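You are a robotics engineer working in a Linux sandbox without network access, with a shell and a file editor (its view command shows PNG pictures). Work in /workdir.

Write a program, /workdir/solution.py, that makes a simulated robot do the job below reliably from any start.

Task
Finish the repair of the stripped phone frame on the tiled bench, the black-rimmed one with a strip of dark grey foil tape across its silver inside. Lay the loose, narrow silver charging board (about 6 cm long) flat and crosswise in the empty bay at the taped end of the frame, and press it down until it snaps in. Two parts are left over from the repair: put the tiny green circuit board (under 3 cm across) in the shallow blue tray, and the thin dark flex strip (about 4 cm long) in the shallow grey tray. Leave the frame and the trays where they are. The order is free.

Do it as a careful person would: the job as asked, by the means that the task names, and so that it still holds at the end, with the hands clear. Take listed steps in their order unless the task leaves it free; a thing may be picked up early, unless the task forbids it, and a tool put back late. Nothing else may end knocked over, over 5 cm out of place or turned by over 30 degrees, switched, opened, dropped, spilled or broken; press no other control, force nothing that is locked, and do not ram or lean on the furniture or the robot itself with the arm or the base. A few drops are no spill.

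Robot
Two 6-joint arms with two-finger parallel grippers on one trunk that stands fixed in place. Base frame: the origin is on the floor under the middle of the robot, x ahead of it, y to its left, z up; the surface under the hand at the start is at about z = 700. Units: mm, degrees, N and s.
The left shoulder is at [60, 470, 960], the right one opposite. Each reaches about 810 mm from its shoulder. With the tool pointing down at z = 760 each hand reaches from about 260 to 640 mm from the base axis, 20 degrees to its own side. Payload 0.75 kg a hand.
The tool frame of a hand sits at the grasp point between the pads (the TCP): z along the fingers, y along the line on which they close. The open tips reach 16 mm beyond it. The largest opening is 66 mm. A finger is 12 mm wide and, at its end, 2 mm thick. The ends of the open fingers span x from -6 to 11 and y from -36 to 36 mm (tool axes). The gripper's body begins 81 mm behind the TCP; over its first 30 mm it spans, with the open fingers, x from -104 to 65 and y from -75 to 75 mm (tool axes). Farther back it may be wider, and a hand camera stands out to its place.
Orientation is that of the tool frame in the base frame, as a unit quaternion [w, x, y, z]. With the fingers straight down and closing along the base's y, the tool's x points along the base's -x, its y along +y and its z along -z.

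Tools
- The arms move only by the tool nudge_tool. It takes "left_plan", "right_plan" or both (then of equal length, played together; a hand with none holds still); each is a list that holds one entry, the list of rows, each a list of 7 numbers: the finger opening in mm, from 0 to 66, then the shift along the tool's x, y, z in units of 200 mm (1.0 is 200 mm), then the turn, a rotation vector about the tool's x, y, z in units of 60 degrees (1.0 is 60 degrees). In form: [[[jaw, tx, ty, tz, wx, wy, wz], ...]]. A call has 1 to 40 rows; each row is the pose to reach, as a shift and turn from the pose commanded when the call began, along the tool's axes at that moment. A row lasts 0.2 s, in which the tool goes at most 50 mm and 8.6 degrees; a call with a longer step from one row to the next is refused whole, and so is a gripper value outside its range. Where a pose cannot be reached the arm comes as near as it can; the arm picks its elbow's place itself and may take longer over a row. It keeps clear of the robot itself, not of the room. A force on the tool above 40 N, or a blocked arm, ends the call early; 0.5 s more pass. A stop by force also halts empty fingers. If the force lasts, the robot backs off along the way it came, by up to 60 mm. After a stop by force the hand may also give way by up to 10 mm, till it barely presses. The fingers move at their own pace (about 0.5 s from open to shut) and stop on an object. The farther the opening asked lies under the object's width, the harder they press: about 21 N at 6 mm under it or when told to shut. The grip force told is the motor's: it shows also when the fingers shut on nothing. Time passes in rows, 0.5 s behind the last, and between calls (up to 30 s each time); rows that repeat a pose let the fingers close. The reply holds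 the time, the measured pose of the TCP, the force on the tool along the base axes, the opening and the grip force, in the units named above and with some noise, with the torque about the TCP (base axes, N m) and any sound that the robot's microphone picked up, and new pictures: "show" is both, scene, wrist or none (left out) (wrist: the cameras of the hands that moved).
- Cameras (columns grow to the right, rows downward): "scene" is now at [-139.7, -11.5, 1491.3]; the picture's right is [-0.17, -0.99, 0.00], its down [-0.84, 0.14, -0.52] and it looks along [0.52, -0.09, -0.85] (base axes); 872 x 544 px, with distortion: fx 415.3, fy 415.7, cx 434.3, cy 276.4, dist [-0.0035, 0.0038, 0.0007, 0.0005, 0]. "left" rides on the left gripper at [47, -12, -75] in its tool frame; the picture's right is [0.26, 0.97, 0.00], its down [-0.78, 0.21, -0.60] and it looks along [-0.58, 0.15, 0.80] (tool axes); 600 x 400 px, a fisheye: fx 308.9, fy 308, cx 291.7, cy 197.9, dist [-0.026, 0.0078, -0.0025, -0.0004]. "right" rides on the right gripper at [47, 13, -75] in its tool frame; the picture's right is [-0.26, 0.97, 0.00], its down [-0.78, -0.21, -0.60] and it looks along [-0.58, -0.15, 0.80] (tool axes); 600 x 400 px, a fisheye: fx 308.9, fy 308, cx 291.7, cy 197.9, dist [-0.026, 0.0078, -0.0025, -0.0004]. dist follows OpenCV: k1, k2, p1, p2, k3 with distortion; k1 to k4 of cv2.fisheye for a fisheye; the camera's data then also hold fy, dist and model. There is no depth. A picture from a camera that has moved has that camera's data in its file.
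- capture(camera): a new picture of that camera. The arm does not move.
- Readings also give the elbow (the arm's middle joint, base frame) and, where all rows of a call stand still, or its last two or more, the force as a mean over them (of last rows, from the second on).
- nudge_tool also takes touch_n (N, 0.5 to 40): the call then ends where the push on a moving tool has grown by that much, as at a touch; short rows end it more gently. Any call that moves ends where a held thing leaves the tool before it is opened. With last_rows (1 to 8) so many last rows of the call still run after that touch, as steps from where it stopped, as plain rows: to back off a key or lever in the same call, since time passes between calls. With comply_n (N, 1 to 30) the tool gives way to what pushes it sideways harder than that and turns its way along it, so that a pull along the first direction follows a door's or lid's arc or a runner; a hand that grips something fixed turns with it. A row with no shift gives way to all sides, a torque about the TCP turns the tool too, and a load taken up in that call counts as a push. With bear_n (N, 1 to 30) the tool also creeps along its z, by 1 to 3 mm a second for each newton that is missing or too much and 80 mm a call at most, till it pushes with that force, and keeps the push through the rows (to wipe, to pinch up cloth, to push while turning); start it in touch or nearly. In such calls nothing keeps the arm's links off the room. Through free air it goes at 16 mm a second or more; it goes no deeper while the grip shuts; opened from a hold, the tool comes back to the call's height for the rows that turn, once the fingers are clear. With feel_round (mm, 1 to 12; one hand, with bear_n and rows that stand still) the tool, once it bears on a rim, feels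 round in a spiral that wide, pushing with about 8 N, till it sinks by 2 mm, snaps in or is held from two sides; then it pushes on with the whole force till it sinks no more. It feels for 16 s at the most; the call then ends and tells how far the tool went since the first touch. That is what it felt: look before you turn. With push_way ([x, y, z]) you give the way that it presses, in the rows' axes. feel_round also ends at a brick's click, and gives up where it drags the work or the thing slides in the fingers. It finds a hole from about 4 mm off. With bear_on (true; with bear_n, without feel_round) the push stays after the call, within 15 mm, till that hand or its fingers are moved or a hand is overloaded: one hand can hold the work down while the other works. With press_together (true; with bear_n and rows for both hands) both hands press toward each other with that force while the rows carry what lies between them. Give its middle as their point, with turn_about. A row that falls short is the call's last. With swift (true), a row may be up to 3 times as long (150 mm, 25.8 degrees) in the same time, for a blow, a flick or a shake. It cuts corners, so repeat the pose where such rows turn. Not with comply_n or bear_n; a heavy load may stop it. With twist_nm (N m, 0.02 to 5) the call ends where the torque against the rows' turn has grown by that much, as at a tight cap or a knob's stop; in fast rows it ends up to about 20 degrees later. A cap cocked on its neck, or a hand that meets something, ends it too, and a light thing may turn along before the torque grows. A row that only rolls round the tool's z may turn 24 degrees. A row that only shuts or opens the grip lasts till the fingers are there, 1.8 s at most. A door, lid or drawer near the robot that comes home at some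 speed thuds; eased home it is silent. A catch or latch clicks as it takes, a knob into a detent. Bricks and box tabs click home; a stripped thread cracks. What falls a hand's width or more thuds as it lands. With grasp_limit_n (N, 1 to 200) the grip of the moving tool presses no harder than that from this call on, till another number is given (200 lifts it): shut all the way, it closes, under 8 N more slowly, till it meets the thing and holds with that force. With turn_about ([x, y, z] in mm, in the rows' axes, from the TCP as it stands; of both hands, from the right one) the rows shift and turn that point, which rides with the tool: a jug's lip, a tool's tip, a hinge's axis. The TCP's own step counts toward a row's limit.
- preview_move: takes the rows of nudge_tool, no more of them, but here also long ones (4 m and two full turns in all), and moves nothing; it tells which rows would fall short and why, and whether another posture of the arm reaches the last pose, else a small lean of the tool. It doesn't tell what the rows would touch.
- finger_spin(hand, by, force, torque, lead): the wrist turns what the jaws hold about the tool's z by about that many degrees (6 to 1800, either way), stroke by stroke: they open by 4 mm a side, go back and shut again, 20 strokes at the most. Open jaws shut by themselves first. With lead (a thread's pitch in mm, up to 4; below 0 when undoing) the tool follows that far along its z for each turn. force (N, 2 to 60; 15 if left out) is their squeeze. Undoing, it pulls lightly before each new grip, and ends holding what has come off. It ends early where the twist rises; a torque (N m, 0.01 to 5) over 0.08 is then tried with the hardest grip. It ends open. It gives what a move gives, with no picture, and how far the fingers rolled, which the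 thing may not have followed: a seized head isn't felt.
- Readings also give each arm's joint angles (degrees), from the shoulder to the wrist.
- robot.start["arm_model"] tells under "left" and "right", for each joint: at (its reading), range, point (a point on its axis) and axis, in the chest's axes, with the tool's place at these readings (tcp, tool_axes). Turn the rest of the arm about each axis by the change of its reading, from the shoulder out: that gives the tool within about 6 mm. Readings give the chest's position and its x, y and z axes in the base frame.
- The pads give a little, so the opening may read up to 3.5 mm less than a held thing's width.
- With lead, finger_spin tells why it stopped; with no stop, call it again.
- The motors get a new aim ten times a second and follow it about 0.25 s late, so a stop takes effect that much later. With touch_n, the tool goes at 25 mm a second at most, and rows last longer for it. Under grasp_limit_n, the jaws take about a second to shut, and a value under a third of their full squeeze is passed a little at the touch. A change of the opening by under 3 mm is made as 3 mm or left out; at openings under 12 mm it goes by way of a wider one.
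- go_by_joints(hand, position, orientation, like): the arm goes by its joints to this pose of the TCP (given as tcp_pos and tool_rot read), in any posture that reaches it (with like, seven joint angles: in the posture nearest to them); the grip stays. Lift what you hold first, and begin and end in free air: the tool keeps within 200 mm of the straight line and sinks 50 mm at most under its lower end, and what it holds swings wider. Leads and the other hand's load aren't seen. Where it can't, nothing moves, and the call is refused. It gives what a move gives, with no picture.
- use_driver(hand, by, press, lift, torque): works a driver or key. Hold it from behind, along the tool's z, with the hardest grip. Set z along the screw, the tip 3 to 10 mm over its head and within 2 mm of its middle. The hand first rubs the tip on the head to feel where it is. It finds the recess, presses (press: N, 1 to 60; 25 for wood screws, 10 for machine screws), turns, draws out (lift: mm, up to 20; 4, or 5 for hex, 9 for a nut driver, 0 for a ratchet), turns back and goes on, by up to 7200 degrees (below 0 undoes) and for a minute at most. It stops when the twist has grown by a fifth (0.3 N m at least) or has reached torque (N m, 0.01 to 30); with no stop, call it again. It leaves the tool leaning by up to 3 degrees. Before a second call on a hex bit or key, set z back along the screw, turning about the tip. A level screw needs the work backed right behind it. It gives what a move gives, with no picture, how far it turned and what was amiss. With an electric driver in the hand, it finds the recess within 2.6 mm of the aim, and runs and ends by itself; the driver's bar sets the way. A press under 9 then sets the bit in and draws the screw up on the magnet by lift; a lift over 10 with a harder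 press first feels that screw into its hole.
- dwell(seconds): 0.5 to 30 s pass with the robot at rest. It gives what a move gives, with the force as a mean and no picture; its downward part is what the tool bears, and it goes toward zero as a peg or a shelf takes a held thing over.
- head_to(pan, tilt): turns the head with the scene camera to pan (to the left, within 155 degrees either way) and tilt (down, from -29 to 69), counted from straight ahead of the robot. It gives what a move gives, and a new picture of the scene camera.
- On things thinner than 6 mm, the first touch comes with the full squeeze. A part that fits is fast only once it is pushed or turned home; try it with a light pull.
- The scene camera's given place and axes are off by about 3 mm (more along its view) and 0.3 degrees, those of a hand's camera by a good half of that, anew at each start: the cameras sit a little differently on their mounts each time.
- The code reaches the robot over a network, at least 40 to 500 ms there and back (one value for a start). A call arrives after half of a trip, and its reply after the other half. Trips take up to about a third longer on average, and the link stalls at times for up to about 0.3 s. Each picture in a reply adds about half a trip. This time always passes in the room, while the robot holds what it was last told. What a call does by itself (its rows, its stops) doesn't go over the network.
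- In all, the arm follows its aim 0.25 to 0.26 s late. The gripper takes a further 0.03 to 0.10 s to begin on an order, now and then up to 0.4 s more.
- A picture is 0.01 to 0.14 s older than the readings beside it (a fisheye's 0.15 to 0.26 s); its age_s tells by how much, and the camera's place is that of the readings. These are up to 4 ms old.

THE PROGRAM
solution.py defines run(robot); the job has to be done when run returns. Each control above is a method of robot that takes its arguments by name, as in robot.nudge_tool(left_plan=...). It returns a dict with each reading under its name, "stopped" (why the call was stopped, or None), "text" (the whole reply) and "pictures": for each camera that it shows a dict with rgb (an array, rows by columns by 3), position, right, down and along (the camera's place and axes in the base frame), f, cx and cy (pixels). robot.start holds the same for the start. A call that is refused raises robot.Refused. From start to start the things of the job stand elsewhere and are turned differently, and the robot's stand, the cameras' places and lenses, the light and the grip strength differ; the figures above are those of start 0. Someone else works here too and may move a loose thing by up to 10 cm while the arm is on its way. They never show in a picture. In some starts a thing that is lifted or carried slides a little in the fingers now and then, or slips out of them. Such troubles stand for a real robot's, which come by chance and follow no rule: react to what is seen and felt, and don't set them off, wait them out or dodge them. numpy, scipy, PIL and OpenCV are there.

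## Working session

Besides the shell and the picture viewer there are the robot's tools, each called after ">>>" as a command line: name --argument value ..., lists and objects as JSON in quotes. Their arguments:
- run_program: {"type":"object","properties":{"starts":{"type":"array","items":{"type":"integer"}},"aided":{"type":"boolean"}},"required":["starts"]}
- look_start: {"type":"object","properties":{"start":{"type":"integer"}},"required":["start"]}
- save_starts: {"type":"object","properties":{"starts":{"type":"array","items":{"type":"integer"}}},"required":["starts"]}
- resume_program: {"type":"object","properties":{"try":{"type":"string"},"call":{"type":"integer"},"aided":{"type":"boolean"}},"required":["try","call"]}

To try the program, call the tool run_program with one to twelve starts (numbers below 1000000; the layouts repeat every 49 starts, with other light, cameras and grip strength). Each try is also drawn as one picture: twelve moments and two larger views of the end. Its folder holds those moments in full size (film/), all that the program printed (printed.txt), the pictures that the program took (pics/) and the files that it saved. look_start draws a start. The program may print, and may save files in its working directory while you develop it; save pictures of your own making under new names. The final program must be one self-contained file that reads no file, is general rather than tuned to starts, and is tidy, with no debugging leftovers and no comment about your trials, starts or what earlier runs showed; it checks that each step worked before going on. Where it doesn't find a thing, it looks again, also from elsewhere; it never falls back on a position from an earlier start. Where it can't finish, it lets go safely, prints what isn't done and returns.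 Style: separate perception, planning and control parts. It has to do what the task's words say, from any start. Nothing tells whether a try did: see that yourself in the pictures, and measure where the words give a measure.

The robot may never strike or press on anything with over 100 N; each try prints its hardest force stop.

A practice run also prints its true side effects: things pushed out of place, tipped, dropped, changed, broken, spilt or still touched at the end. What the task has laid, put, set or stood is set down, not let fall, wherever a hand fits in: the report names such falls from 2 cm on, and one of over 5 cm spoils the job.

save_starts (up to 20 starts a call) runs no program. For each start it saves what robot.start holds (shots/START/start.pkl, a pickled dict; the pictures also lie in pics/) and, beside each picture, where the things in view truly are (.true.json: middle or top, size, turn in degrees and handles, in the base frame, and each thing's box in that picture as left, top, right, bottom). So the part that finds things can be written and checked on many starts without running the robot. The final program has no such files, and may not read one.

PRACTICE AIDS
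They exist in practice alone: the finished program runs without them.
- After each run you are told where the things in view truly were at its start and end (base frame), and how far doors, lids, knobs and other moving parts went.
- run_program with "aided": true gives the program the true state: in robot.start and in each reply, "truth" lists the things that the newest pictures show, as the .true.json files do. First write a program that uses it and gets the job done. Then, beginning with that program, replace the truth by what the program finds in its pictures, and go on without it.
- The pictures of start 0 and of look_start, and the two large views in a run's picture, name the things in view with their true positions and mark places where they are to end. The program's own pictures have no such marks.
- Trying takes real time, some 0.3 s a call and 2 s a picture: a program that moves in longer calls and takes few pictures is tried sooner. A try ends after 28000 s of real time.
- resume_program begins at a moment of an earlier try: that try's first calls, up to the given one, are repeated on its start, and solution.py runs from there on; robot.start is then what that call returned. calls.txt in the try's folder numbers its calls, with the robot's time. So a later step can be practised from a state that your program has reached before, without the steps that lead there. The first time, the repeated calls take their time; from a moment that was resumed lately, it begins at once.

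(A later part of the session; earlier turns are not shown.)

```bash
cd /workdir && cat src/d_kin.py src/e_plan.py
```

```text
# ------------------------------------------------------------------ planning

class Trouble(Exception):
    """A step did not work out."""


class Lost(Trouble):
    """A thing is not where it was."""

    def __init__(self, shape):
        super().__init__(f"the {shape.name} is not where it was")
        self.shape = shape


class Chain:
    """Kinematics of one arm, from its six moving joints to the fingertips."""

    MOVING = [0, 1, 3, 4, 5, 6]
    WRIST = 200.0   # from the wrist to the fingertips

    def __init__(self, side, start):
        model = start["arm_model"][side]
        chest, frame = np.array(start["chest position"]), np.array(start["chest axes"]).T
        self.home = np.array(model["at"])[self.MOVING]
        self.limits = np.array(model["range"])[self.MOVING]
        self.points = np.array(model["point"])[self.MOVING] @ frame.T + chest
        axes = np.array(model["axis"])[self.MOVING] @ frame.T
        self.axes = axes / np.linalg.norm(axes, axis=1, keepdims=True)
        self.rot = Rotation.from_matrix(frame @ np.array(model["tool_axes"]).T).as_matrix()
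        self.tip = frame @ model["tcp"] + chest + self.rot @ TIP
        self.shoulder = self.points[1]

    def links(self, joints):
        """Each joint's axis and a point on it, the fingertips' place and the tool's rotation."""
        rot, shift, axes, points = np.eye(3), np.zeros(3), [], []
        for axis, point, angle in zip(self.axes, self.points, joints - self.home):
            axes.append(rot @ axis)
            points.append(rot @ point + shift)
            step = turn(axis * angle)
            shift, rot = shift + rot @ (point - step @ point), rot @ step
        return np.array(axes), np.array(points), rot @ self.tip + shift, rot @ self.rot

    def forward(self, joints):
        """The fingertips' place, the tool's rotation, and their slopes per degree of each joint."""
        axes, points, tip, rot = self.links(joints)
        return tip, rot, np.vstack([np.radians(np.cross(axes, tip - points)).T, axes.T])

    def softness(self, joints):
        """How far each joint sags from its aim under the arm's weight, and how far it lags by friction."""
        axes, points, tip, _ = self.links(joints)
        wrist, hand = (np.cross(end - points, -UP / 1000) for end in (points[4], tip))
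        wrist, hand = (axes * wrist).sum(1), (axes * hand).sum(1)
        sag = wrist * [0, 1.33, 1.25, 0, 0, 0] + hand * [0, 1.8, 0, 2.5, 0.9, 0]
        return sag, np.abs(wrist) * [0, 1.46, 0.47, 0, 0, 0] + [0.12, 0.45, 0.28, 0.10, 0.11, 0.15]

    def step(self, joints, miss, moving):
        """The change of the moving joints that best makes up a small miss of the pose."""
        slopes = self.forward(joints)[2] * np.isin(range(6), moving)
        weighted = slopes.T * [1.0, 1.0, 1.0, 0.4, 0.4, 0.7]
        return np.linalg.solve(weighted @ slopes + 0.2 * np.eye(6), weighted @ miss)

    def inverse(self, tip, rot, seed):
        """The joint angles next to seed that reach the pose, or None."""
        joints = np.array(seed, float)
        for _ in range(40):
            at, facing, slopes = self.forward(joints)
            miss = np.r_[tip - at, turn_vector(rot @ facing.T)]
            if np.abs(miss).max() < 2e-3:
                return joints
            step = np.linalg.solve(slopes.T @ slopes + 1e-3 * np.eye(6), slopes.T @ miss)
            joints += step * min(1.0, 15 / np.abs(step).max())
        return None

    def posture(self, tip, rot):
        """The elbow-up joint angles for a pose with the fingers roughly down, or None."""
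        at, facing, _ = self.forward(self.home)
        bearing = [np.degrees(np.arctan2(*(point - self.shoulder)[1::-1])) for point in (at, tip)]
        seed = np.array([self.home[0] + self.axes[0, 2] * wrap(bearing[1] - bearing[0]), 40, 90, 0, 50, 0])
        facing = self.forward(seed)[1]
        seed[5] = np.sign(self.axes[5] @ self.rot[:, 2]) * np.degrees(
            np.arctan2(rot[:, 0] @ facing[:, 1], rot[:, 0] @ facing[:, 0]))
        joints = self.inverse(tip, rot, seed)
        if joints is not None:
            joints[5] = wrap(joints[5])
        return joints

    def straight(self, joints, tip, rot, pace=16.0):
        """Joint angles along the fingertips' straight way to a pose, the given ones first."""
        goal = self.posture(tip, rot)
        if goal is None:
            raise Trouble("a pose is out of the arm's reach")
        start, facing, _ = self.forward(joints)
        count = int(max(np.linalg.norm(tip - start) / pace, np.abs(goal - joints)[3:].max() / 5.0,
                        np.linalg.norm(turn_vector(rot @ facing.T)) / 5.0)) + 1
        way = [joints]
        for part in np.arange(1, count + 1) / count:
            blend = joints + part * (goal - joints)
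            exact = self.inverse(start + part * (tip - start), self.forward(blend)[1], blend)
            way.append(blend if exact is None else exact)
        return np.array(way)

    def rows(self, joints, others):
        """How many rows it takes from one set of joint angles to another."""
        (tip, rot, _), (to_tip, to_rot, _) = self.forward(joints), self.forward(others)
        return 1 + int(max(np.linalg.norm(to_tip - tip) / 40, np.linalg.norm(turn_vector(to_rot @ rot.T)) / 7.5))

    def stretch(self, tip, rot):
        """The distance from the shoulder to the wrist."""
        return np.linalg.norm(tip - self.WRIST * rot[:, 2] - self.shoulder)

    def spare(self, tip, rot):
        """How many degrees the joint nearest to a limit has left in a pose; negative out of reach."""
        joints = self.posture(tip, rot)
        return -1.0 if joints is None else min((joints - self.limits[:, 0]).min(), (self.limits[:, 1] - joints).min())


@dataclass(frozen=True)
class Grip:
    """A way to pinch a thing, in its own frame: where the fingers stand, the hand's heading,
    the width and the height of what lies between them, and by how much they open wider than that."""
    x: float
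    y: float
    z: float
    yaw: float
    width: float
    depth: float
    cost: float = 0.0
    flip_cost: float = 0.0
    play: float = 9.0


@dataclass(frozen=True)
class Cage:
    """A loose grip that turns a thin part on the bench: the fingers' gap, and the degrees by which the part lags."""
    grip: Grip
    gap: float
    lag: float

    def mirrored(self):
        return Cage(replace(self.grip, y=-self.grip.y, yaw=-self.grip.yaw), self.gap, self.lag)


@dataclass(frozen=True)
class Overhang:
    """How a thin part lies to be taken over the bench's edge, with its own x pointing out.

    Its origin stays inside the edge by inside, give or take slack, and its heading, which repeats after period,
    is off by skew at most. The fingers pass the edge at margin. The cages turn it to the left and to the right.
    """
    inside: float
    slack: float
    period: float
    skew: float
    margin: float
    left: Cage
    right: Cage

    def mirrored(self):
        return replace(self, left=self.right.mirrored(), right=self.left.mirrored())


GRIPS = {STRIP: [Grip(0.0, 0.0, 0.0, -0.5, 5.8, 1.3)],
         STRIP_BACK: [Grip(0.0, 0.0, 0.0, 0.5, 5.8, 1.3)],
         STRIP_ON_EDGE: [Grip(0.0, 0.0, 1.5, 0.0, 0.8, 4.0)],
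         GREEN: [Grip(5.1, -1.3, 0.0, 0.0, 22.6, 1.2), Grip(-1.1, -1.5, 0.0, 90.0, 26.9, 1.2, 0.5)],
         GREEN_BACK: [Grip(5.1, 1.3, 0.0, 0.0, 22.6, 1.2), Grip(-1.1, 1.5, 0.0, 90.0, 26.9, 1.2, 0.5)],
         BOARD: [Grip(0.0, 4.0, 1.3, 90.0, 8.2, 2.7, flip_cost=20.0, play=6.5),   # flipped, the fingers hide the frame
                 Grip(0.0, 4.0, 1.3, 0.0, 7.0, 2.7, 10.0, play=6.5)]}
STRIP_CAGE = Cage(GRIPS[STRIP][0], 10.5, 18.5)
OVERHANGS = {STRIP: Overhang(9.0, 2.5, 180.0, 10.0, 1.5, STRIP_CAGE, STRIP_CAGE),
             GREEN: Overhang(5.2, 1.5, 360.0, 8.0, 0.8, Cage(Grip(3.5, -1.3, 0.0, 0.0, 22.6, 1.2), 25.5, 13.0),
                             Cage(Grip(-1.1, -4.0, 0.0, 90.0, 26.9, 1.2), 28.8, 15.0))}
OVERHANGS.update({STRIP_BACK: OVERHANGS[STRIP].mirrored(), GREEN_BACK: OVERHANGS[GREEN].mirrored()})
BOARD_ENDS = [[Grip(24.5 * end, 0.0, 1.25, 90.0, 0.0, 2.0, flip_cost=6.0), Grip(22.5 * end, 0.0, 1.25, 0.0, 0.0, 2.7, 2.0)]
              for end in (-1, 1)]
BAY = (-62.5, -0.1, 1.5)   # the middle of the bay's floor, in the frame's own axes
BITE = 3.0                 # how far under the bench's top the fingers reach beside its edge
FINGER_TAPER = 19.0        # degrees by which a finger's narrow side slants
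TRAY_FLOOR = 2.0
MAX_STRETCH = 588.0
RELAY_COST = 5.0           # of laying a part down on the way and taking it afresh
STAND_PLACE = Place(STAND, 0.0, 0.0, 0.0)


@dataclass(frozen=True)
class Hold:
    """Which arm takes a thing by which grip, how the hand is turned to it and how far it leans."""
    side: str
    grip: Grip
    flip: float
    lean: float

    @property
    def jaw(self):
        return self.grip.width + self.grip.play

    def pose(self, place):
        """The fingertips' place and the tool's rotation when the thing lies at place."""
        grip, yaw, lean = self.grip, place.yaw + self.grip.yaw + self.flip, np.radians(self.lean)
        ahead = np.sign(lean) * max(0.0, TIP_HALF * np.cos(lean) - grip.depth / max(2 * np.tan(abs(lean)), 1e-3))
        return place.point(grip.x, grip.y, grip.z + tip_drop(self.lean)) + ahead * heading(yaw), hand_rotation(yaw, self.lean)


@dataclass(frozen=True)
class Shove:
    """One move of a thin part on the bench: turned by sweep between fingers gap apart, or dragged under shut ones."""
    hold: Hold
    goal: Place
    gap: float = 0.0
    sweep: float = 0.0


def hand_points(jaw):
    """Points on the outside of the hand, in the tool's axes from the fingertips; the last three are its camera's."""
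    fingers = [(x, side * (jaw / 2 + out), -back) for side in (1, -1)
               for back, half, thick in ((0, 5, 2), (8, 7, 6), (16, 9, 10), (24, 12, 13), (50, 22, 23), (80, 34, 33))
               for x in (-half, half) for out in (0, thick)]
    body = [(x, y, -97) for x in (-32, 25) for y in (-75, -25, 25, 75)]
    body += [(x, y, -100) for x in (-110, -70) for y in (-40, 0, 40)] + [(63, y, -90) for y in (-30, 0, 30)]
    return np.array(fingers + body, float)


class World:
    """Where things were last seen, and the room that they leave."""

    def __init__(self):
        self.places, self.cans = {}, []
        self.edge = None   # the x of the bench's front edge

    def note(self, place):
        self.places[place.shape.thing] = place

    def is_free(self, place):
        """Whether a thing can lie at a place: a small one not on the frame, nor on a tray's wall."""
        for other in map(self.places.get, LARGE):
            if other and place.shape not in LARGE:
                clearance = other.clearance(place.origin)
                if clearance < 2 and (other.shape is FRAME or place.z == BENCH_Z or clearance > -8):
                    return False
        return True

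    def on_frame(self, place):
        """Whether any corner of a thing lies over the frame."""
        corners = place.shape.corners() @ yawed(place.yaw).T + place.origin
        return FRAME in self.places and self.places[FRAME].clearance(np.vstack([corners, place.origin])).min() < 0

    def others(self, *ignore):
        return [place for place in (*self.places.values(), *self.cans) if place.shape.thing not in ignore]

    def room(self, points, ignore=()):
        """The least distance from points to anything but the bench."""
        gaps = []
        for place in (STAND_PLACE, *self.others()):
            if place.shape.thing not in ignore:
                level = place.clearance(points)
                if place.shape in TRAYS:
                    level = np.abs(level + 6) - 6
                gaps.append(np.maximum(level, points[:, 2] - place.z - place.shape.height))
        return float(np.min(gaps, initial=1000.0))

    def strain(self, chain, hold, place, ignore):
        """What speaks against a hold at a place: a stretched arm and little room; infinite if it cannot be."""
        tip, rot = hold.pose(place)
        stretch = max(chain.stretch(tip + lift * UP, rot) for lift in (0, 40))
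        if stretch > MAX_STRETCH:
            return np.inf
        room = self.room(tip + hand_points(hold.jaw + 6) @ rot.T, ignore)
        return np.inf if room < -2 else (max(0, stretch - 535) / 22) ** 2 + (max(0, 15 - room) / 5) ** 2

    def slides_free(self, start, end):
        """Whether a part can slide straight from one place to another without nearing anything."""
        way = np.linspace(start.origin, end.origin, 2 + int(distance(start, end) / 12))
        points = way[:, None] + start.shape.corners()[::2] @ yawed(start.yaw).T
        gaps = [other.clearance(points).min(1) for other in self.others(start.shape.thing)]
        return all(gap.min() >= min(10.0, gap[0] - 0.5) for gap in gaps)

    def elbow_room(self, place):
        """How far a part could turn freely at a place, in mm beyond its own radius."""
        gaps = [other.clearance(place.origin) for other in self.others(place.shape.thing)]
        return min(gaps + [place.x - self.edge]) - place.shape.radius


def cheapest_first(options):
    """Those of the options (cost, ...) that are possible at all, sorted by cost."""
    return sorted((option for option in options if option[0] < np.inf), key=lambda option: option[0])


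def plan_holds(world, chains, place, grips, ignore):
    """Every hold that the arms can take on a thing at place, as (cost, hold), the cheapest first."""
    options = []
    for side, grip, flip, lean in product(chains, grips, (0.0, 180.0), range(-40, 41, 5)):
        hold = Hold(side, grip, flip, lean)
        cost = grip.cost + grip.flip_cost * flip / 180 + (lean / 12) ** 2 + world.strain(chains[side], hold, place, ignore)
        if cost < np.inf and (spare := chains[side].spare(*hold.pose(place))) > 6:
            options.append((cost + 20 / spare, hold))
    return cheapest_first(options)


def plan_transfer(world, chains, place, goals, ignore):
    """The best way to take a thing from place to one of the goals (cost, place), as (cost, hold, goal)."""
    best, ignore = (np.inf, None, None), (place.shape.thing, *ignore)
    for cost, hold in plan_holds(world, chains, place, GRIPS[place.shape], ignore):
        if cost < best[0]:
            more, goal = plan_goal(world, chains[hold.side], hold, place, goals, ignore)
            best = min(best, (cost + more, hold, goal), key=lambda option: option[0])
    return best


def plan_goal(world, chain, hold, place, goals, ignore):
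    """The cheapest of the goals for a thing that is held so and comes from place, as (cost, goal)."""
    options = [(cost + world.strain(chain, hold, goal, ignore) + abs(wrap(goal.yaw - place.yaw)) / 180, goal) for cost, goal in goals]
    for cost, goal in cheapest_first(options):
        if (spare := chain.spare(*hold.pose(goal))) > 6:
            return cost + 20 / spare, goal
    return np.inf, None


def tray_goals(part, tray):
    """Places for a part well inside a tray; the middle costs least."""
    return [(np.hypot(x / 50, y / 25) ** 2, Place(part, *tray.point(x, y)[:2], yaw, tray.z + TRAY_FLOOR))
            for x, y, yaw in product((-40, 0, 40), (-15, 0, 15), range(0, 360, 30))]


def relay_goals(world, chains, part, goals, ignore):
    """Free places amid the bench from which a part can be taken on to the cheapest of the goals."""
    holds = plan_holds(world, chains, cheapest_first(goals)[0][1], GRIPS[part], (part, *ignore))[:6]
    relays = []
    for x, y in product(world.edge + np.array([70, 110, 150, 190]), range(-200, 201, 40)):
        if world.elbow_room(Place(part, x, y, 0.0)) > 20:
            for place in (Place(part, x, y, yaw) for yaw in range(0, 360, 30)):
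                relays += [(cost + world.strain(chains[hold.side], hold, place, (part,)), place, hold) for cost, hold in holds]
    return [(cost, place) for cost, place, hold in cheapest_first(relays)[:200] if chains[hold.side].spare(*hold.pose(place)) > 20]


def bay_place(frame):
    """Where the charging board belongs: crosswise in the bay, its socket toward the frame's end."""
    x, y, z = frame.point(*BAY)
    return Place(BOARD, x, y, frame.yaw + 90.0, z)


def plan_press(world, chains, board, grips, miss):
    """The hold for pressing one end of the charging board, and the same hold on the bare bench next to it.

    miss(side, tip, rot) tells how far that hand is from a pose now.
    """
    options = []
    for cost, hold in plan_holds(world, chains, board, grips, (BOARD, FRAME)):
        way = miss(hold.side, *hold.pose(board))
        for x, y in ((np.sign(hold.grip.x) * 49.0, 0.0), (hold.grip.x, 26.0), (0.0, 26.0)):
            beside = replace(hold, grip=replace(hold.grip, x=x, y=y, z=BENCH_Z - board.z))
            options.append((cost + np.linalg.norm(way[:3]) / 50 + np.linalg.norm(way[3:]) / 10 + np.hypot(x - hold.grip.x, y) / 30
                            + world.strain(chains[hold.side], beside, board, (BOARD, FRAME)), hold, beside))
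    if not cheapest_first(options):
        raise Trouble("neither hand reaches the end of the charging board")
    return cheapest_first(options)[0][1:]


def plan_travel(world, chain, joints, tip, rot, height, points, ignore):
    """The corners of a way to a pose, crossing at the lowest height from height on that leaves room for points."""
    start, facing, _ = chain.forward(joints)
    for level in BENCH_Z + np.array([rise for rise in (14, 22, 35, 50, 70, 100, 145, 200) if rise >= height]):
        corners = [(np.r_[start[:2], max(start[2], level)], facing), (np.r_[tip[:2], max(tip[2], level)], rot)]
        begin = chain.posture(*corners[0])
        poses = map(chain.forward, chain.straight(joints if begin is None else begin, *corners[1]))
        if all(world.room(at + points @ turned.T, ignore) > 8 for at, turned, _ in poses):
            break
    return corners + [(tip, rot)]


def plan_view(world, chain, spot, heights):
    """A pose from which the hand's camera shows the bench around spot."""
    yaw = np.degrees(np.arctan2(*(spot - chain.shoulder)[1::-1]))
    views = product(enumerate((0.45, 0.9, 1.35, 1.8, 0.0, -0.45)), heights)
    for (_, back), height in sorted(views, key=lambda view: 35 * view[0][0] + view[1]):
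        tip, rot = np.r_[spot[:2], BENCH_Z + height] - back * min(height, 90) * heading(yaw), hand_rotation(yaw)
        if chain.stretch(tip, rot) < 560 and world.room(tip + hand_points(66.0) @ rot.T) > 8 and chain.spare(tip, rot) > 6:
            return tip, rot
    return np.array([380.0, np.clip(spot[1], -260, 260), BENCH_Z + 200]), hand_rotation(0)


class EdgePlanner:
    """Plans, one step at a time, how a thin part is turned, slid over the bench's edge and taken there.

    Such a part shoots out of fingers that pinch it on the bench. Beside the edge they reach under it.
    """

    def __init__(self, world, chains, side, tray):
        self.world, self.chains, self.side, self.tray = world, chains, side, tray
        self.lean = -12.0

    def choose_lean(self, read_pose):
        """Take the least lean that keeps the hand off the robot's stand, both truly and by its readings."""
        place, body = Place(STRIP, self.world.edge, 0.0, 180.0), hand_points(0.0)[-3:]
        for self.lean in np.arange(-12.0, -39.5, -1.0):
            pose = self.bite(place).pose(place)
            if all(STAND_PLACE.clearance(tip + body @ rot.T).min() > 0 for tip, rot in (pose, read_pose(*pose))):
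                break

    @property
    def waiting_x(self):
        """Where a part waits while the hand looks at it and at the edge together."""
        return self.world.edge + 30.0 - self.lean / 2

    def is_near(self, place):
        return place.x < self.waiting_x + 15

    def view(self, place):
        """The pose from which the hand's camera shows the edge and a part near it."""
        x = self.world.edge + np.clip(place.x - self.world.edge, 12.0, 22.0)
        return np.array([x, place.y, BENCH_Z + 16]), hand_rotation(0.0, self.lean)

    def fingertip(self, place, side, yaw, lean):
        """The hold in which shut fingertips, heading yaw, bear on a part a little inward of its middle."""
        return Hold(side, Grip(3.5 * heading(place.yaw)[0], 0.0, place.shape.height, -place.yaw, 0.0, 0.0), yaw, lean)

    def bite(self, place):
        """The hold on a part that juts over the edge."""
        grip, edge = GRIPS[place.shape][0], self.world.edge
        middle = place.point(0.0, grip.y)
        x = edge - BITE * np.tan(np.radians(FINGER_TAPER - self.lean)) - OVERHANGS[place.shape].margin
        y = middle[1] + (edge - 3.0 - middle[0]) * np.tan(np.radians(place.yaw + grip.yaw))
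        return Hold(self.side, Grip(*place.local([x, y, BENCH_Z - BITE]), -place.yaw, grip.width, 0.0), 0.0, self.lean)

    def stations(self, place):
        """The places at which a part can wait to be slid over the edge, with their costs."""
        chain, part, options = self.chains[self.side], place.shape.thing, []
        tray = self.world.places[self.tray]
        for y in place.y + np.arange(-300, 301, 10):
            station, brink = (Place(place.shape, x, y, 180.0) for x in (self.waiting_x, self.world.edge + 5))
            way = np.linspace(station.origin, tray.origin, 20)
            crossed = min([other.clearance(way).min() for other in self.world.others(part, self.tray)] + [30.0])
            cost = ((30 - crossed) / 30) ** 2 + distance(station, tray) / 300 + (max(0.0, abs(y) - 270) / 30) ** 2
            cost += sum(self.world.strain(chain, self.bite(brink), at, (part, STAND)) for at in (station, brink))
            if abs(y) < 330 and self.world.elbow_room(station) > 8:
                options.append((cost, replace(station, yaw=place.yaw)))
        return cheapest_first(options)

    def reachable(self, options):
        """The shove of the cheapest of the options (cost, shove, places) that keeps the joints off their limits, or None."""
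        for _, shove, places in cheapest_first(options):
            if all(self.chains[shove.hold.side].spare(*shove.hold.pose(place)) > 8 for place in places):
                return shove
        return None

    def effort(self, hold, places):
        strains = (self.world.strain(self.chains[hold.side], hold, place, (place.shape.thing,)) for place in places)
        return max(strains) + 3.0 * (hold.side != self.side)

    def turning(self, place, angle):
        """How to turn a part between loose fingers, by as much of angle as one stroke allows; None if not here."""
        if self.world.elbow_room(place) < 12:
            return None
        cage, options = OVERHANGS[place.shape].left if angle > 0 else OVERHANGS[place.shape].right, []
        for side, flip, stroke in product(self.chains, (0.0, 180.0), {np.clip(angle, -most, most) for most in (180.0, 90.0, 45.0)}):
            hold, sweep = Hold(side, cage.grip, flip, 0.0), stroke + np.sign(angle) * cage.lag
            tip, rot = hold.pose(place)
            pivot = tip - rot @ TIP
            *places, goal = (Place(place.shape, *(pivot + yawed(part) @ (place.origin - pivot))[:2], place.yaw + part)
                             for part in [*np.linspace(0.0, sweep, 2 + int(abs(sweep) / 10)), stroke])
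            options.append((self.effort(hold, places) + abs(angle - stroke) / 10, Shove(hold, goal, cage.gap, sweep), places))
        return self.reachable(option for option in options if option[0] < 20)

    def dragging(self, place, goals):
        """How to drag a part to the best of the goals (cost, place), or to a corner on the way there."""
        def ways(start, ends):
            return cheapest_first((cost + distance(start, end) / 150, end) for cost, end in ends if self.world.slides_free(start, end))

        ends = ways(place, goals)
        if not ends:
            corners = [replace(place, x=place.x + x, y=place.y + y) for x, y in product(range(-160, 161, 32), repeat=2)]
            onward = [(ways(corner, goals[:12]), corner) for corner in corners if self.world.elbow_room(corner) > 8]
            ends = ways(place, [(rest[0][0] if rest else 10 + corner.x / 50, corner) for rest, corner in onward])
        for _, end in ends[:6]:
            places = [Place(place.shape, *at[:2], place.yaw) for at in np.linspace(place.origin, end.origin, 5)]
            holds = [self.fingertip(place, *how) for how in product(self.chains, range(-180, 180, 30), (-12, -24, -33, 12, 24, 33))]
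            step = self.reachable((self.effort(hold, places) + abs(hold.flip) / 60 + (hold.lean / 16) ** 2 + (hold.lean > 0),
                                   Shove(hold, end), places) for hold in holds)
            if step:
                return step
        raise Trouble(f"the {place.shape.name} cannot be slid clear")

    def turning_spots(self, place, angle):
        """Some places near a part at which it can be turned, with their costs."""
        spots = [replace(place, x=x, y=y) for x, y in product(max(305.0, self.world.edge + 55) + np.array([0, 30, 60]), range(-320, 321, 30))]
        spots = cheapest_first((distance(place, spot) / 150 + max(0.0, 50 - self.world.elbow_room(spot)) / 20, spot)
                               for spot in spots if distance(place, spot) > 12 and self.world.elbow_room(spot) > 20)
        return [(cost, spot) for cost, spot in spots[:12] if self.turning(spot, angle)]

    def next_step(self, place, fussy):
        """The next shove, or None once the part is ready to be taken.

        While fussy, a part that can be turned where it lies is set squarer than it has to be.
        """
        overhang = OVERHANGS[place.shape]
        skew = wrap(180.0 - place.yaw, overhang.period)
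        if abs(skew) > overhang.skew * (0.5 if fussy and not self.is_near(place) else 1.0):
            step = self.turning(place, skew)
            if step or abs(skew) > overhang.skew:
                return step or self.dragging(place, self.turning_spots(place, skew))
        stations = self.stations(place)
        if not stations:
            raise Trouble("there is no room at the bench's edge")
        if not (self.is_near(place) and any(abs(station.y - place.y) < 1 for cost, station in stations if cost < stations[0][0] + 3)):
            return self.dragging(place, stations)
        excess = place.x - self.world.edge - overhang.inside
        if abs(excess) < overhang.slack:
            return None
        return Shove(self.fingertip(place, self.side, 0.0, self.lean), replace(place, x=place.x - excess + 8.0 * (excess > 15)))


def plan_side(chains, tray):
    """The arm that is nearer to a tray."""
    return min(chains, key=lambda side: np.linalg.norm(chains[side].shoulder - tray.origin))
```

```bash
cd /workdir && cat src/f_control.py; cat dev/dbg.py; cat dev/main.py
```

```text
# ------------------------------------------------------------------ control

BASE, SHOULDER, WRIST = 0, 1, (3, 4, 5)   # which of the moving joints


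class Arm:
    """One arm, moved so that it ends where it is meant to in spite of its soft, sticky joints.

    Each joint only follows once its aim leads by LAG. A move adds that lead in the direction of
    travel and takes it away again at the end, so that the arm rests without creeping.
    """

    GIVE = np.array([0.28, 0.38, 0.24, 1.0, 0.5, 1.5])      # degrees per N m

    def __init__(self, robot, side):
        self.robot, self.side = robot, side
        self.chain, self.eye = Chain(side, robot.start), HandEye(side, robot.start)
        self.jaw, self.snaps = 66.0, 0
        self.read(robot.start)
        self.aim = self.joints.copy()

    def read(self, reply):
        self.reply = reply
        tcp, self.read_rot = tool_reading(reply, self.side)
        self.read_tip = tcp + self.read_rot @ TIP
        told = np.array(reply[self.side + "_joint angles"])[Chain.MOVING]
        exact = self.chain.inverse(self.read_tip, self.read_rot, told)
        self.joints = told if exact is None else exact
        self.gap, self.squeeze = reply[self.side + "_finger_gap"], reply[self.side + "_finger_force"]
        heard = str(reply.get("heard"))
        self.snaps += heard.count("snap") - heard.count("pop")
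        self.force = np.array(reply.get(self.side + "_mean force") or reply[self.side + "_force"], float)

    @property
    def tip(self):
        return self.eye.true_pose(self.read_tip, self.read_rot)[0]

    @property
    def rot(self):
        return self.eye.true_pose(self.read_tip, self.read_rot)[1]

    def engage(self):
        """Command the pose that the arm stands in, so that the aims from here on are known exactly."""
        self.aim = self.joints.copy()
        tip, rot, _ = self.chain.forward(self.aim)
        x, y, z, w = Rotation.from_matrix(rot).as_quat().tolist()
        self.read(self.robot.go_by_joints(hand=self.side, position=(tip - rot @ TIP).tolist(), orientation=[w, x, y, z],
                                          like=list(self.reply[self.side + "_joint angles"])))

    def play(self, aims, show=False, **options):
        """Send one row for each set of joint aims, and more rows between those that lie far apart."""
        steps = zip([self.aim, *aims], aims)
        aims = [aim for old, new in steps for aim in np.linspace(old, new, 1 + self.chain.rows(old, new))[1:]]
        while aims:
            tip, rot, _ = self.chain.forward(self.aim)
            rows = []
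            for aim in aims[:40]:
                to_tip, to_rot, _ = self.chain.forward(aim)
                shift, spin = rot.T @ (to_tip - to_rot @ TIP - tip + rot @ TIP), turn_vector(rot.T @ to_rot)
                if np.linalg.norm(spin) > 160:
                    break
                rows.append([float(self.jaw), *(shift / 200).tolist(), *(spin / 60).tolist()])
            self.aim, aims = aims[len(rows) - 1], aims[len(rows):]
            if show and not aims:
                options["show"] = "wrist"
            self.read(self.robot.nudge_tool(**{self.side + "_plan": [rows]}, **options))
            stop = self.reply["stopped"]
            if stop:
                self.engage()
                raise Trouble(f"the {self.side} arm was stopped: {stop}")

    def route(self, tip, rot, pace):
        return self.chain.straight(self.joints, *self.eye.read_pose(tip, rot), pace)

    def leads(self, way):
        """The aims that take the joints along a way, the lead first."""
        steps = np.diff(way, axis=0)
        sense = np.clip(steps * len(steps) / 0.06, -1, 1)
        aims = []
        for joints, share in zip(way, [0.8 * sense[0], *sense]):
            sag, lag = self.chain.softness(joints)
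            aims.append(joints - sag + share * lag)
        return aims

    def resting(self, joints):
        return joints - self.chain.softness(joints)[0]

    def move(self, tip, rot, pace=16.0):
        """Go straight to a pose, pace mm in each row, and rest there."""
        way = self.route(tip, rot, pace)
        aims = self.leads(way)
        self.play(aims + [aims[-1]] * 3 + [self.resting(way[-1])])
        trace("move", self.side, tip, "miss", self.tip - tip)

    def miss(self, tip, rot):
        return np.r_[tip - self.tip, turn_vector(rot @ self.rot.T)]

    def is_at(self, tip, rot, within, height):
        """Whether the hand misses a pose by less than so many mm sideways and degrees, and less than height upward."""
        miss = np.abs(self.miss(tip, rot))
        return np.hypot(*miss[:2]) < within and miss[2] < height and (miss[3:] < within + np.array([0.8, 0.8, 0.2])).all()

    def leading(self, step, share=1.0):
        """The aims that make the joints take a small step."""
        sag, lag = self.chain.softness(self.joints + step)
        return self.joints + step - sag + share * lag * np.clip(step / 0.06, -1, 1)

    def settle(self, tip, rot, within, height):
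        """Edge toward a nearby pose till the hand is there, making up for what each step falls short."""
        share, last, extra = np.full(6, 0.75), np.zeros(6), np.zeros(6)
        for attempt in range(8):
            if self.is_at(tip, rot, within, height):
                break
            step = self.chain.step(self.joints, self.miss(tip, rot), range(6))
            stuck, goal = np.abs(step) > 0.6 * np.abs(last), self.joints + step
            share, last = np.where(step * last > 0, np.minimum(share + 0.1 * stuck, 1.2), 0.75), step
            self.play([self.leading(step, share) + extra] * 6 + [self.resting(goal) + extra / 2])
            extra = (0.6 * extra + 0.5 * (goal - self.joints)) * np.isin(range(6), (BASE, *WRIST))
        trace("settled", attempt, self.miss(tip, rot))

    def lower(self, tip, rot):
        """Let the hand down toward a pose in short steps, the wrist keeping it in line, till something bears it."""
        top, stalls = self.tip[2], 0
        for count in range(12):
            miss, height = self.miss(tip, rot), self.tip[2]
            if miss[2] > -0.5 or stalls == 2:
                break
            step = self.chain.step(self.joints, np.r_[miss[:2], max(miss[2], -1.4), miss[3:]], (SHOULDER, *WRIST))
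            aim = self.leading(step, 0.85)
            if count:
                aim[SHOULDER] = self.aim[SHOULDER] + step[SHOULDER]
            self.play([aim] * 3)
            stalls = stalls + 1 if top - 1 > self.tip[2] > height - 0.3 else 0
            trace("lower", self.miss(tip, rot))

    def pushing(self, joints, force):
        """The aims with which the arm pushes straight down with so many N."""
        torques = np.degrees(self.chain.forward(joints)[2][:3].T @ (-force * UP)) / 1000
        return self.resting(joints) + self.GIVE * torques

    def touch_down(self, tip, rot, pace=2.0):
        """Go slowly to a pose just under a surface, and lean on it lightly."""
        way = self.route(tip, rot, pace)
        aims = self.leads(way)
        self.play(aims + [aims[-1]] * 2 + [self.pushing(way[-1], 2.5)] * 3)

    def slide(self, tip, rot, force):
        """Move over the surface under the fingertips while bearing on it, and creep on till friction lets them arrive."""
        goal, ahead = np.r_[tip[:2], self.tip[2] - 1.5], tip[:2] - self.tip[:2]
        way = self.route(goal, rot, 3.0)
        sense = np.clip((way[-1] - way[0]) / 0.2, -1, 1)
        aims = [self.pushing(joints, force) + sense * self.chain.softness(joints)[1] for joints in way]
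        self.play([self.pushing(self.joints, force)] * 2 + aims + [aims[-1]] * 2)
        for _ in range(10):
            miss = tip[:2] - self.tip[:2]
            trace("creep", miss, self.tip[2])
            if np.linalg.norm(ahead) < 1.5 or miss @ ahead < 0.5 * np.linalg.norm(ahead):
                break
            step = np.r_[miss * min(0.85, 6.0 / np.linalg.norm(miss)), np.zeros(4)]
            self.play([self.aim + np.linalg.solve(self.chain.forward(self.joints)[2], step)] * 3)
        self.play([self.pushing(self.joints, force / 2)] * 2)

    def twist(self, angle):
        """Turn the upright hand with its last joint alone, while the fingertips bear lightly on the bench."""
        roll = np.eye(6)[5] * np.sign(self.chain.links(self.joints)[0][5] @ UP)
        aim = self.pushing(self.joints, 2.5)
        self.play([aim + roll * part for part in np.linspace(0.0, angle, 2 + int(abs(angle) / 5))] + [aim + roll * angle])

    def press(self, limit):
        """Push straight down on what the fingertips touch, ever harder till it snaps or limit is read, and ease off."""
        joints, snaps, force = self.joints, self.snaps, 3.0
        while self.snaps <= snaps and self.force[2] < limit - 2 and force < limit + 8:
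            more = min(7.0, 0.8 * (limit - self.force[2]))
            self.play([self.pushing(joints, force + more * share) for share in (0.35, 0.7, 1.0, 1.0, 1.0)])
            force += more
            trace("press", force, self.force, self.tip[2], tr(self))
        self.play([self.pushing(self.joints, part) for part in [*np.arange(force - 6, 3.0, -6.0), 2.5, 2.5]])

    def grip(self, jaw):
        self.jaw = jaw
        self.play([self.aim] * 4)

    def pinch(self, width, squeeze):
        """Close on a low thing in two stages, bearing down so that the fingertips stay at its foot."""
        for jaw in (width + 3.3, max(0.0, width - squeeze)):
            self.play([self.pushing(self.joints, 7.0)] * 3)
            trace("pinch", self.tip[2])
            self.grip(jaw)
        self.play([self.pushing(self.joints, 2.5)] * 2)

    def rise(self, height, pace=4.0):
        self.move(self.tip + height * UP, self.rot, pace)

    def look(self):
        self.play([self.aim], show=True)
        return self.eye.picture(self.reply)


import pickle as _pk
np.set_printoptions(precision=2, suppress=True, linewidth=200)
LOG=[]
def trace(*a):
    a=[round(float(x),2) if isinstance(x,(float,np.floating)) else (f'{x.shape.name}({x.x:.1f},{x.y:.1f},{x.yaw:.1f})' if isinstance(x,Place) else x) for x in a]
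    print(f'[{len(LOG)}]',*a,file=open('say.txt','a'))
def truth(r,name):
    for t in r.get('truth',[]):
        if t['name']==name: return t
class Spy:
    def __init__(s,robot): s._r=robot; s.start=robot.start; s.Refused=robot.Refused; LOG.append(('start',None,robot.start))
    def __getattr__(s,n):
        f=getattr(s._r,n)
        def g(**kw):
            r=f(**kw); LOG.append((n,kw,r))
            if r.get('stopped'): trace('STOPPED',r['stopped'])
            extra=[l for l in r.get('text','').split('\n') if 'sound' in l or 'click' in l or 'heard' in l]
            if extra: trace('SOUND',extra)
            return r
        return g
def dump(): _pk.dump(LOG,open('log.pkl','wb'))
def tr(A):
    t=truth(A.reply,'charging board'); f=truth(A.reply,'stripped phone frame')
    c=[(x['name'][:4],x['now']) for x in A.reply.get('truth',[]) if 'catch' in x['name']]
    if not(t and f): return c
    d=(np.array(t['centre'])-f['centre'])@yawed(f['yaw'])
    return f"T {d[0]+62.5:.1f} {d[1]:.1f} z{t['foot_top_z']} yaw{wrap(t['yaw']-f['yaw'],180)} tilt{t['tilt']} {c}"
TNAME={STRIP:'black flex strip',GREEN:'small circuit board',BOARD:'charging board',FRAME:'stripped phone frame',BLUE_TRAY:'blue board tray',GREY_TRAY:'grey scrap tray'}
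YO={STRIP:-22,GREEN:-6,BOARD:90}
def tinfo(A,shape):
    t=truth(A.reply,TNAME[shape.thing])
    return '' if not t else f"T({t['centre'][0]},{t['centre'][1]},{t['centre'][2]},y{wrap(t['yaw']+YO.get(shape.thing,0)):.0f},t{t['tilt']})"
def terr(A,p):
    t=truth(A.reply,TNAME[p.shape.thing])
    if not t: return ''
    return f"err({p.x-t['centre'][0]:.1f},{p.y-t['centre'][1]:.1f},{wrap(p.yaw-t['yaw']-YO.get(p.shape.thing,0)):.0f})"+('' if p.shape is p.shape.thing else ' VARIANT')
def run(robot):
    robot=Spy(robot)
    try: work(robot)
    finally: dump()
```

```bash
cd /workdir && sed -n 1,290p src/g_job.py
```

```text
# ------------------------------------------------------------------ the job

SIDES = {"left": 1, "right": -1}
WIDE = 66.0
ATTEMPTS = 8   # at each of the three parts
SHOVES = 14    # to get a thin part over the bench's edge
SEATED = 0.9   # the most by which an end of the charging board may be felt to stand over its seat
FLAT = 1.2     # the most by which its middle may be seen to


class Job:
    """The steps of the repair, each checked by what the cameras and the fingers tell."""

    def __init__(self, robot):
        self.robot, self.world = robot, World()
        self.arms = {side: Arm(robot, side) for side in SIDES}
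        self.chains = {side: arm.chain for side, arm in self.arms.items()}
        self.carried = None   # the hold on the part in hand, and a safe place to lay it down
        for arm in self.arms.values():
            arm.engage()

    # ---- getting about

    def travel(self, arm, tip, rot):
        """Go to a pose over whatever lies between, and no higher than need be with a part in hand."""
        points, pace, ignore = hand_points(max(arm.jaw, arm.gap)), 20.0, ()
        height = 14 if np.linalg.norm(tip - arm.tip) < 80 else 70
        if self.carried and self.carried[0].side == arm.side:
            hold, source = self.carried
            at, facing = hold.pose(source)
            load = (source.shape.corners() @ yawed(source.yaw).T + source.origin - at) @ facing
            points, height, pace, ignore = np.vstack([points, load]), min(height, 22), 10.0, (source.shape.thing,)
        for corner, facing in plan_travel(self.world, arm.chain, arm.joints, tip, rot, height, points, ignore):
            if not arm.is_at(corner, facing, 4.0, 4.0):
                arm.move(corner, facing, pace if np.linalg.norm(corner - arm.tip) > 40 else 7.0)

    def hover(self, arm, tip, rot):
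        """Go to a pose, open the fingers as wide as there is room for, and take a picture."""
        rooms = {jaw: self.world.room(tip + hand_points(jaw) @ rot.T) for jaw in (WIDE, 45.0, 30.0, 15.0)}
        jaw = next(jaw for jaw, room in rooms.items() if room >= min(6.0, rooms[15.0]))
        arm.jaw = min(arm.jaw, jaw)
        self.travel(arm, tip, rot)
        arm.jaw = jaw
        return arm.look()

    def park(self, arm):
        """Take a hand out of the other one's way and out of the head camera's view."""
        spot = np.array([380.0, SIDES[arm.side] * 260.0, BENCH_Z + 340])
        if np.linalg.norm(arm.tip - spot) > 30:
            if arm.tip[2] < BENCH_Z + 160:
                arm.move(np.r_[arm.tip[:2], BENCH_Z + 170], arm.rot, 20.0)
            arm.move(spot, hand_rotation(0), 30.0)

    def take_turn(self, side):
        for other in self.arms.values():
            if other.side != side:
                self.park(other)
        return self.arms[side]

    # ---- finding things

    def overview(self, pan=0.0):
        """Look over the bench with the head camera; give each thing's likely places."""
        for arm in self.arms.values():
            self.park(arm)
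        picture = Picture(self.robot.head_to(pan=pan, tilt=54.0)["pictures"]["scene"])
        self.world.cans = find_cans(picture) or self.world.cans
        likely = survey(picture)
        for shape, places in likely.items():
            if places and (shape in LARGE or shape not in self.world.places):
                self.world.note(places[0])
        return likely

    def locate(self, arm, picture, known, radius, ground=BENCH):
        """Where a hand's picture shows a thing near a known place, or None. It may jut over the bench's edge."""
        def possible(place):
            turned = abs(wrap(place.yaw - known.yaw)) > 60
            return self.world.is_free(place) and not (known is self.world.places.get(FRAME) and turned)

        place = arm.eye.locate(picture, known, radius, possible, ground)
        if place is None and self.world.edge is not None and known.x < self.world.edge + 25:
            place = arm.eye.locate(picture.inside(self.world.edge), known, radius, possible, ground)
        return place

    def see(self, arm, shape, radius, picture=None, ground=BENCH):
        """Find a thing again in the hand's picture, within radius of where it was."""
        picture, known = picture or arm.look(), self.world.places[shape]
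        if shape is BOARD and known.z > BENCH_Z and self.world.on_frame(known):
            self.see(arm, FRAME, 25, picture)
            place = arm.eye.locate_on_frame(picture, known.origin, min(radius, 40))
        else:
            place = self.locate(arm, picture, known, radius, ground)
        if place is None:
            raise Lost(shape)
        self.world.note(place)
        trace("saw", place, terr(arm, place))
        return place

    def hints(self, shape):
        """Where to look for a lost thing: where it was, where the head camera suggests, then everywhere."""
        if shape in self.world.places:
            yield self.world.places[shape]
        for pan in (0.0, 20.0):
            yield from self.overview(pan)[shape][:2]
        for y, x in product((-320, -160, 0, 160, 320), (300, 480)):
            yield Place(shape, x, y, 0.0)

    def search(self, hint, heights):
        """Look around a hint with a hand's camera: on the frame, the bench and in the trays. None if nothing shows."""
        arm, places = self.take_turn("left" if hint.y > 0 else "right"), self.world.places
        picture = self.hover(arm, *plan_view(self.world, arm.chain, hint.origin, heights))
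        near = [shape for shape in LARGE if hint.shape not in LARGE and shape in places and places[shape].clearance(hint.origin) < 60]
        for z, ground in [(BENCH_Z, BENCH)] + [(BENCH_Z + TRAY_FLOOR, tray.paint[-1][1]) for tray in near if tray in TRAYS]:
            if place := self.locate(arm, picture, replace(hint, z=z), 130, ground):
                return place
        if hint.shape is BOARD and FRAME in near and (frame := self.locate(arm, picture, places[FRAME], 60)):
            self.world.note(frame)
            return arm.eye.locate_on_frame(picture, frame.origin, 90)
        return None

    def find(self, shape):
        """Search for a thing until a hand's camera shows it, and a small one again from close by."""
        for hint in self.hints(shape):
            place = self.search(hint, (90, 170))
            if place and shape not in LARGE:
                place = self.search(place, (45, 90, 170))
            if place:
                self.world.note(place)
                trace("found", place, [terr(arm, place) for arm in self.arms.values()])
                return
        raise Trouble(f"the {shape.name} is nowhere to be seen")

    def find_edge(self, side):
        """Look for the bench's front edge with a hand's camera, unless it is known."""
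        for y in (180.0, 260.0, 100.0):
            if self.world.edge is None:
                arm = self.take_turn(side)
                picture = self.hover(arm, np.array([285.0, SIDES[side] * y, BENCH_Z + 90]), hand_rotation(0.0, -35.0))
                nearest = min([self.world.places[shape].x - 40 for shape in LARGE if shape in self.world.places] + [400.0])
                self.world.edge = arm.eye.bench_edge(picture, 170.0, nearest)
        if self.world.edge is None:
            raise Trouble("the bench's front edge is nowhere to be seen")

    # ---- taking and setting down

    def approach(self, part, goals, ignore):
        """Bring the best hand over a part; give its hold, the goal, and whether that is only a stop on the way."""
        for _ in range(4):
            planned = self.world.places[part]
            cost, hold, goal = plan_transfer(self.world, self.chains, planned, goals, ignore)
            relay = False
            if cost > 2 * RELAY_COST:
                self.find_edge(plan_side(self.chains, planned))
                stops = relay_goals(self.world, self.chains, part, goals, ignore)
                detour = plan_transfer(self.world, self.chains, planned, stops, ignore)
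                if relay := detour[0] + RELAY_COST < cost:
                    cost, hold, goal = detour
            if hold is None:
                raise Trouble(f"neither hand can take the {part.name} to its place")
            trace("PLAN", cost, relay, hold, goal)
            arm = self.take_turn(hold.side)
            tip, rot = hold.pose(planned)
            place = self.see(arm, part, 130, self.hover(arm, tip + 40 * UP, rot))
            if is_near(place, planned, 25, 15):
                return hold, goal, relay
        raise Trouble(f"the {part.name} does not stay in its place")

    def close_in(self, part, hold):
        """From above a part, bring the open fingers down around it by sight."""
        arm = self.arms[hold.side]
        arm.jaw = hold.jaw
        tip, rot = hold.pose(self.world.places[part])
        arm.move(tip + 6 * UP, rot, 4.0)
        for _ in range(4):
            with suppress(Lost):   # from so near the fingers may hide it
                tip, rot = hold.pose(self.see(arm, part, 6))
            if arm.is_at(tip + 5 * UP, rot, 0.9, 2.5):
                break
            arm.settle(tip + 5 * UP, rot, 0.6, 2.0)
        arm.touch_down(tip - 1.5 * UP, rot)
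        trace("down", arm.tip - tip, turn_vector(arm.rot @ rot.T), arm.force)

    def holding(self):
        """Whether the fingers press on something as wide as the part. The grip may slacken for a moment."""
        hold = self.carried[0]
        arm = self.arms[hold.side]
        for _ in range(2):
            if arm.squeeze > 2.5 and max(arm.jaw + 0.3, hold.grip.width - 3.5) < arm.gap < hold.grip.width + 3:
                return True
            arm.play([arm.aim])
        return False

    def check_grip(self):
        arm = self.arms[self.carried[0].side]
        trace("grip", arm.gap, arm.squeeze, tinfo(arm, self.carried[1].shape))
        if not self.holding():
            raise Trouble(f"the fingers do not hold the {self.carried[1].shape.name}")

    def pick(self, part, goals, ignore=()):
        """Pinch a part where it lies, with a hold that suits one of the goals; by way of a stop on the bench if need be."""
        for _ in range(3):
            hold, goal, relay = self.approach(part, goals, ignore)
            arm, (tip, rot) = self.arms[hold.side], hold.pose(self.world.places[part])
            self.see(arm, part, 12, self.hover(arm, tip + 16 * UP, rot))
            self.close_in(part, hold)
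            self.carried = (hold, self.world.places[part])
            arm.pinch(hold.grip.width, 6.0 if part is BOARD else 3.0)
            self.check_grip()
            arm.rise(12.0, 3.0)
            self.check_grip()
            if not relay:
                return goal
            self.set_down(goal)
        raise Trouble(f"neither hand can take the {part.name} to its place")

    def set_down(self, goal):
        """Lay the part in hand down at goal and let go."""
        hold = self.carried[0]
        arm, (tip, rot) = self.arms[hold.side], hold.pose(goal)
        self.travel(arm, tip + 14 * UP, rot)
        self.check_grip()
        arm.touch_down(tip - 5.5 * UP, rot, 3.0)
        trace("set down", arm.tip - tip, arm.force, tinfo(arm, goal.shape))
        arm.rise(2.0, 1.0)   # so that the opening fingers do not drag a tray along
        self.world.note(goal)
        self.let_go()

    def let_go(self, rise=30.0):
        hold, self.carried = self.carried[0], None
        arm = self.arms[hold.side]
        arm.grip(hold.jaw)
        arm.rise(rise, 5.0)

    # ---- the left-over parts

    def inspect_near_edge(self, planner, part, expected):
        """See the edge and a part near it in one picture. Where it is expected, the part may be too much in the shade."""
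        arm = self.take_turn(planner.side)
        planner.choose_lean(arm.eye.read_pose)
        picture = self.hover(arm, *planner.view(self.world.places[part]))
        for first in (True, False):
            edge = arm.eye.bench_edge(picture, self.world.edge - 22, self.world.edge + 22)
            if edge is None:
                self.world.edge = None
                raise Trouble("the bench's front edge is not where it was")
            self.world.edge = edge
            if first:
                try:
                    self.see(arm, part, 12, picture.inside(edge))
                except Lost:
                    trace("UNSEEN", tinfo(arm, part))
                    if not expected:
                        raise
        trace("EDGE", self.world.edge, "lean", planner.lean, "inside", self.world.places[part].x - self.world.edge, tinfo(arm, part))

    def shove(self, part, shove, look):
        """Turn a part between loose fingers or drag it under shut ones; with look, see it again just before."""
        hold, goal = shove.hold, shove.goal
        arm, place = self.take_turn(hold.side), self.world.places[part]
        trace("SHOVE", hold, goal)
        if look:
            tip, rot = hold.pose(place)
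            seen = self.see(arm, part, 20, self.hover(arm, tip + 14 * UP, rot))
            if seen.shape is not place.shape or not is_near(seen, place, 8, 12):
                return
            place = seen
        tip, rot = hold.pose(place)
        arm.jaw = hold.jaw if shove.gap else 0.0
        arm.move(tip + 6 * UP, rot, 4.0)
        arm.settle(tip + 5 * UP, rot, 0.7, 2.0)
        arm.touch_down(tip - 2 * UP, rot)
        trace("down", arm.tip - tip, turn_vector(arm.rot @ rot.T), arm.force)
        if shove.gap:
            arm.grip(shove.gap)
            arm.twist(shove.sweep)
            arm.grip(hold.jaw)
        else:
            start = arm.tip
            arm.slide(start + goal.origin - place.origin, rot, 4.0)
            goal = Place(place.shape, *(place.origin + arm.tip - start)[:2], place.yaw)
            trace("touch z", arm.tip[2] - tip[2])
            arm.eye.correct(2, np.clip(tip[2] - arm.tip[2], -3.0, 3.0), 0.3)
        self.world.note(goal)
        arm.rise(14.0)
        trace("shoved", goal, terr(arm, goal))

    def work_to_edge(self, planner, part):
        """Shove a thin part, looking after each shove, till it juts squarely over the bench's edge."""
        arm, place = self.take_turn(planner.side), self.world.places[part]
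        planner.choose_lean(arm.eye.read_pose)
```

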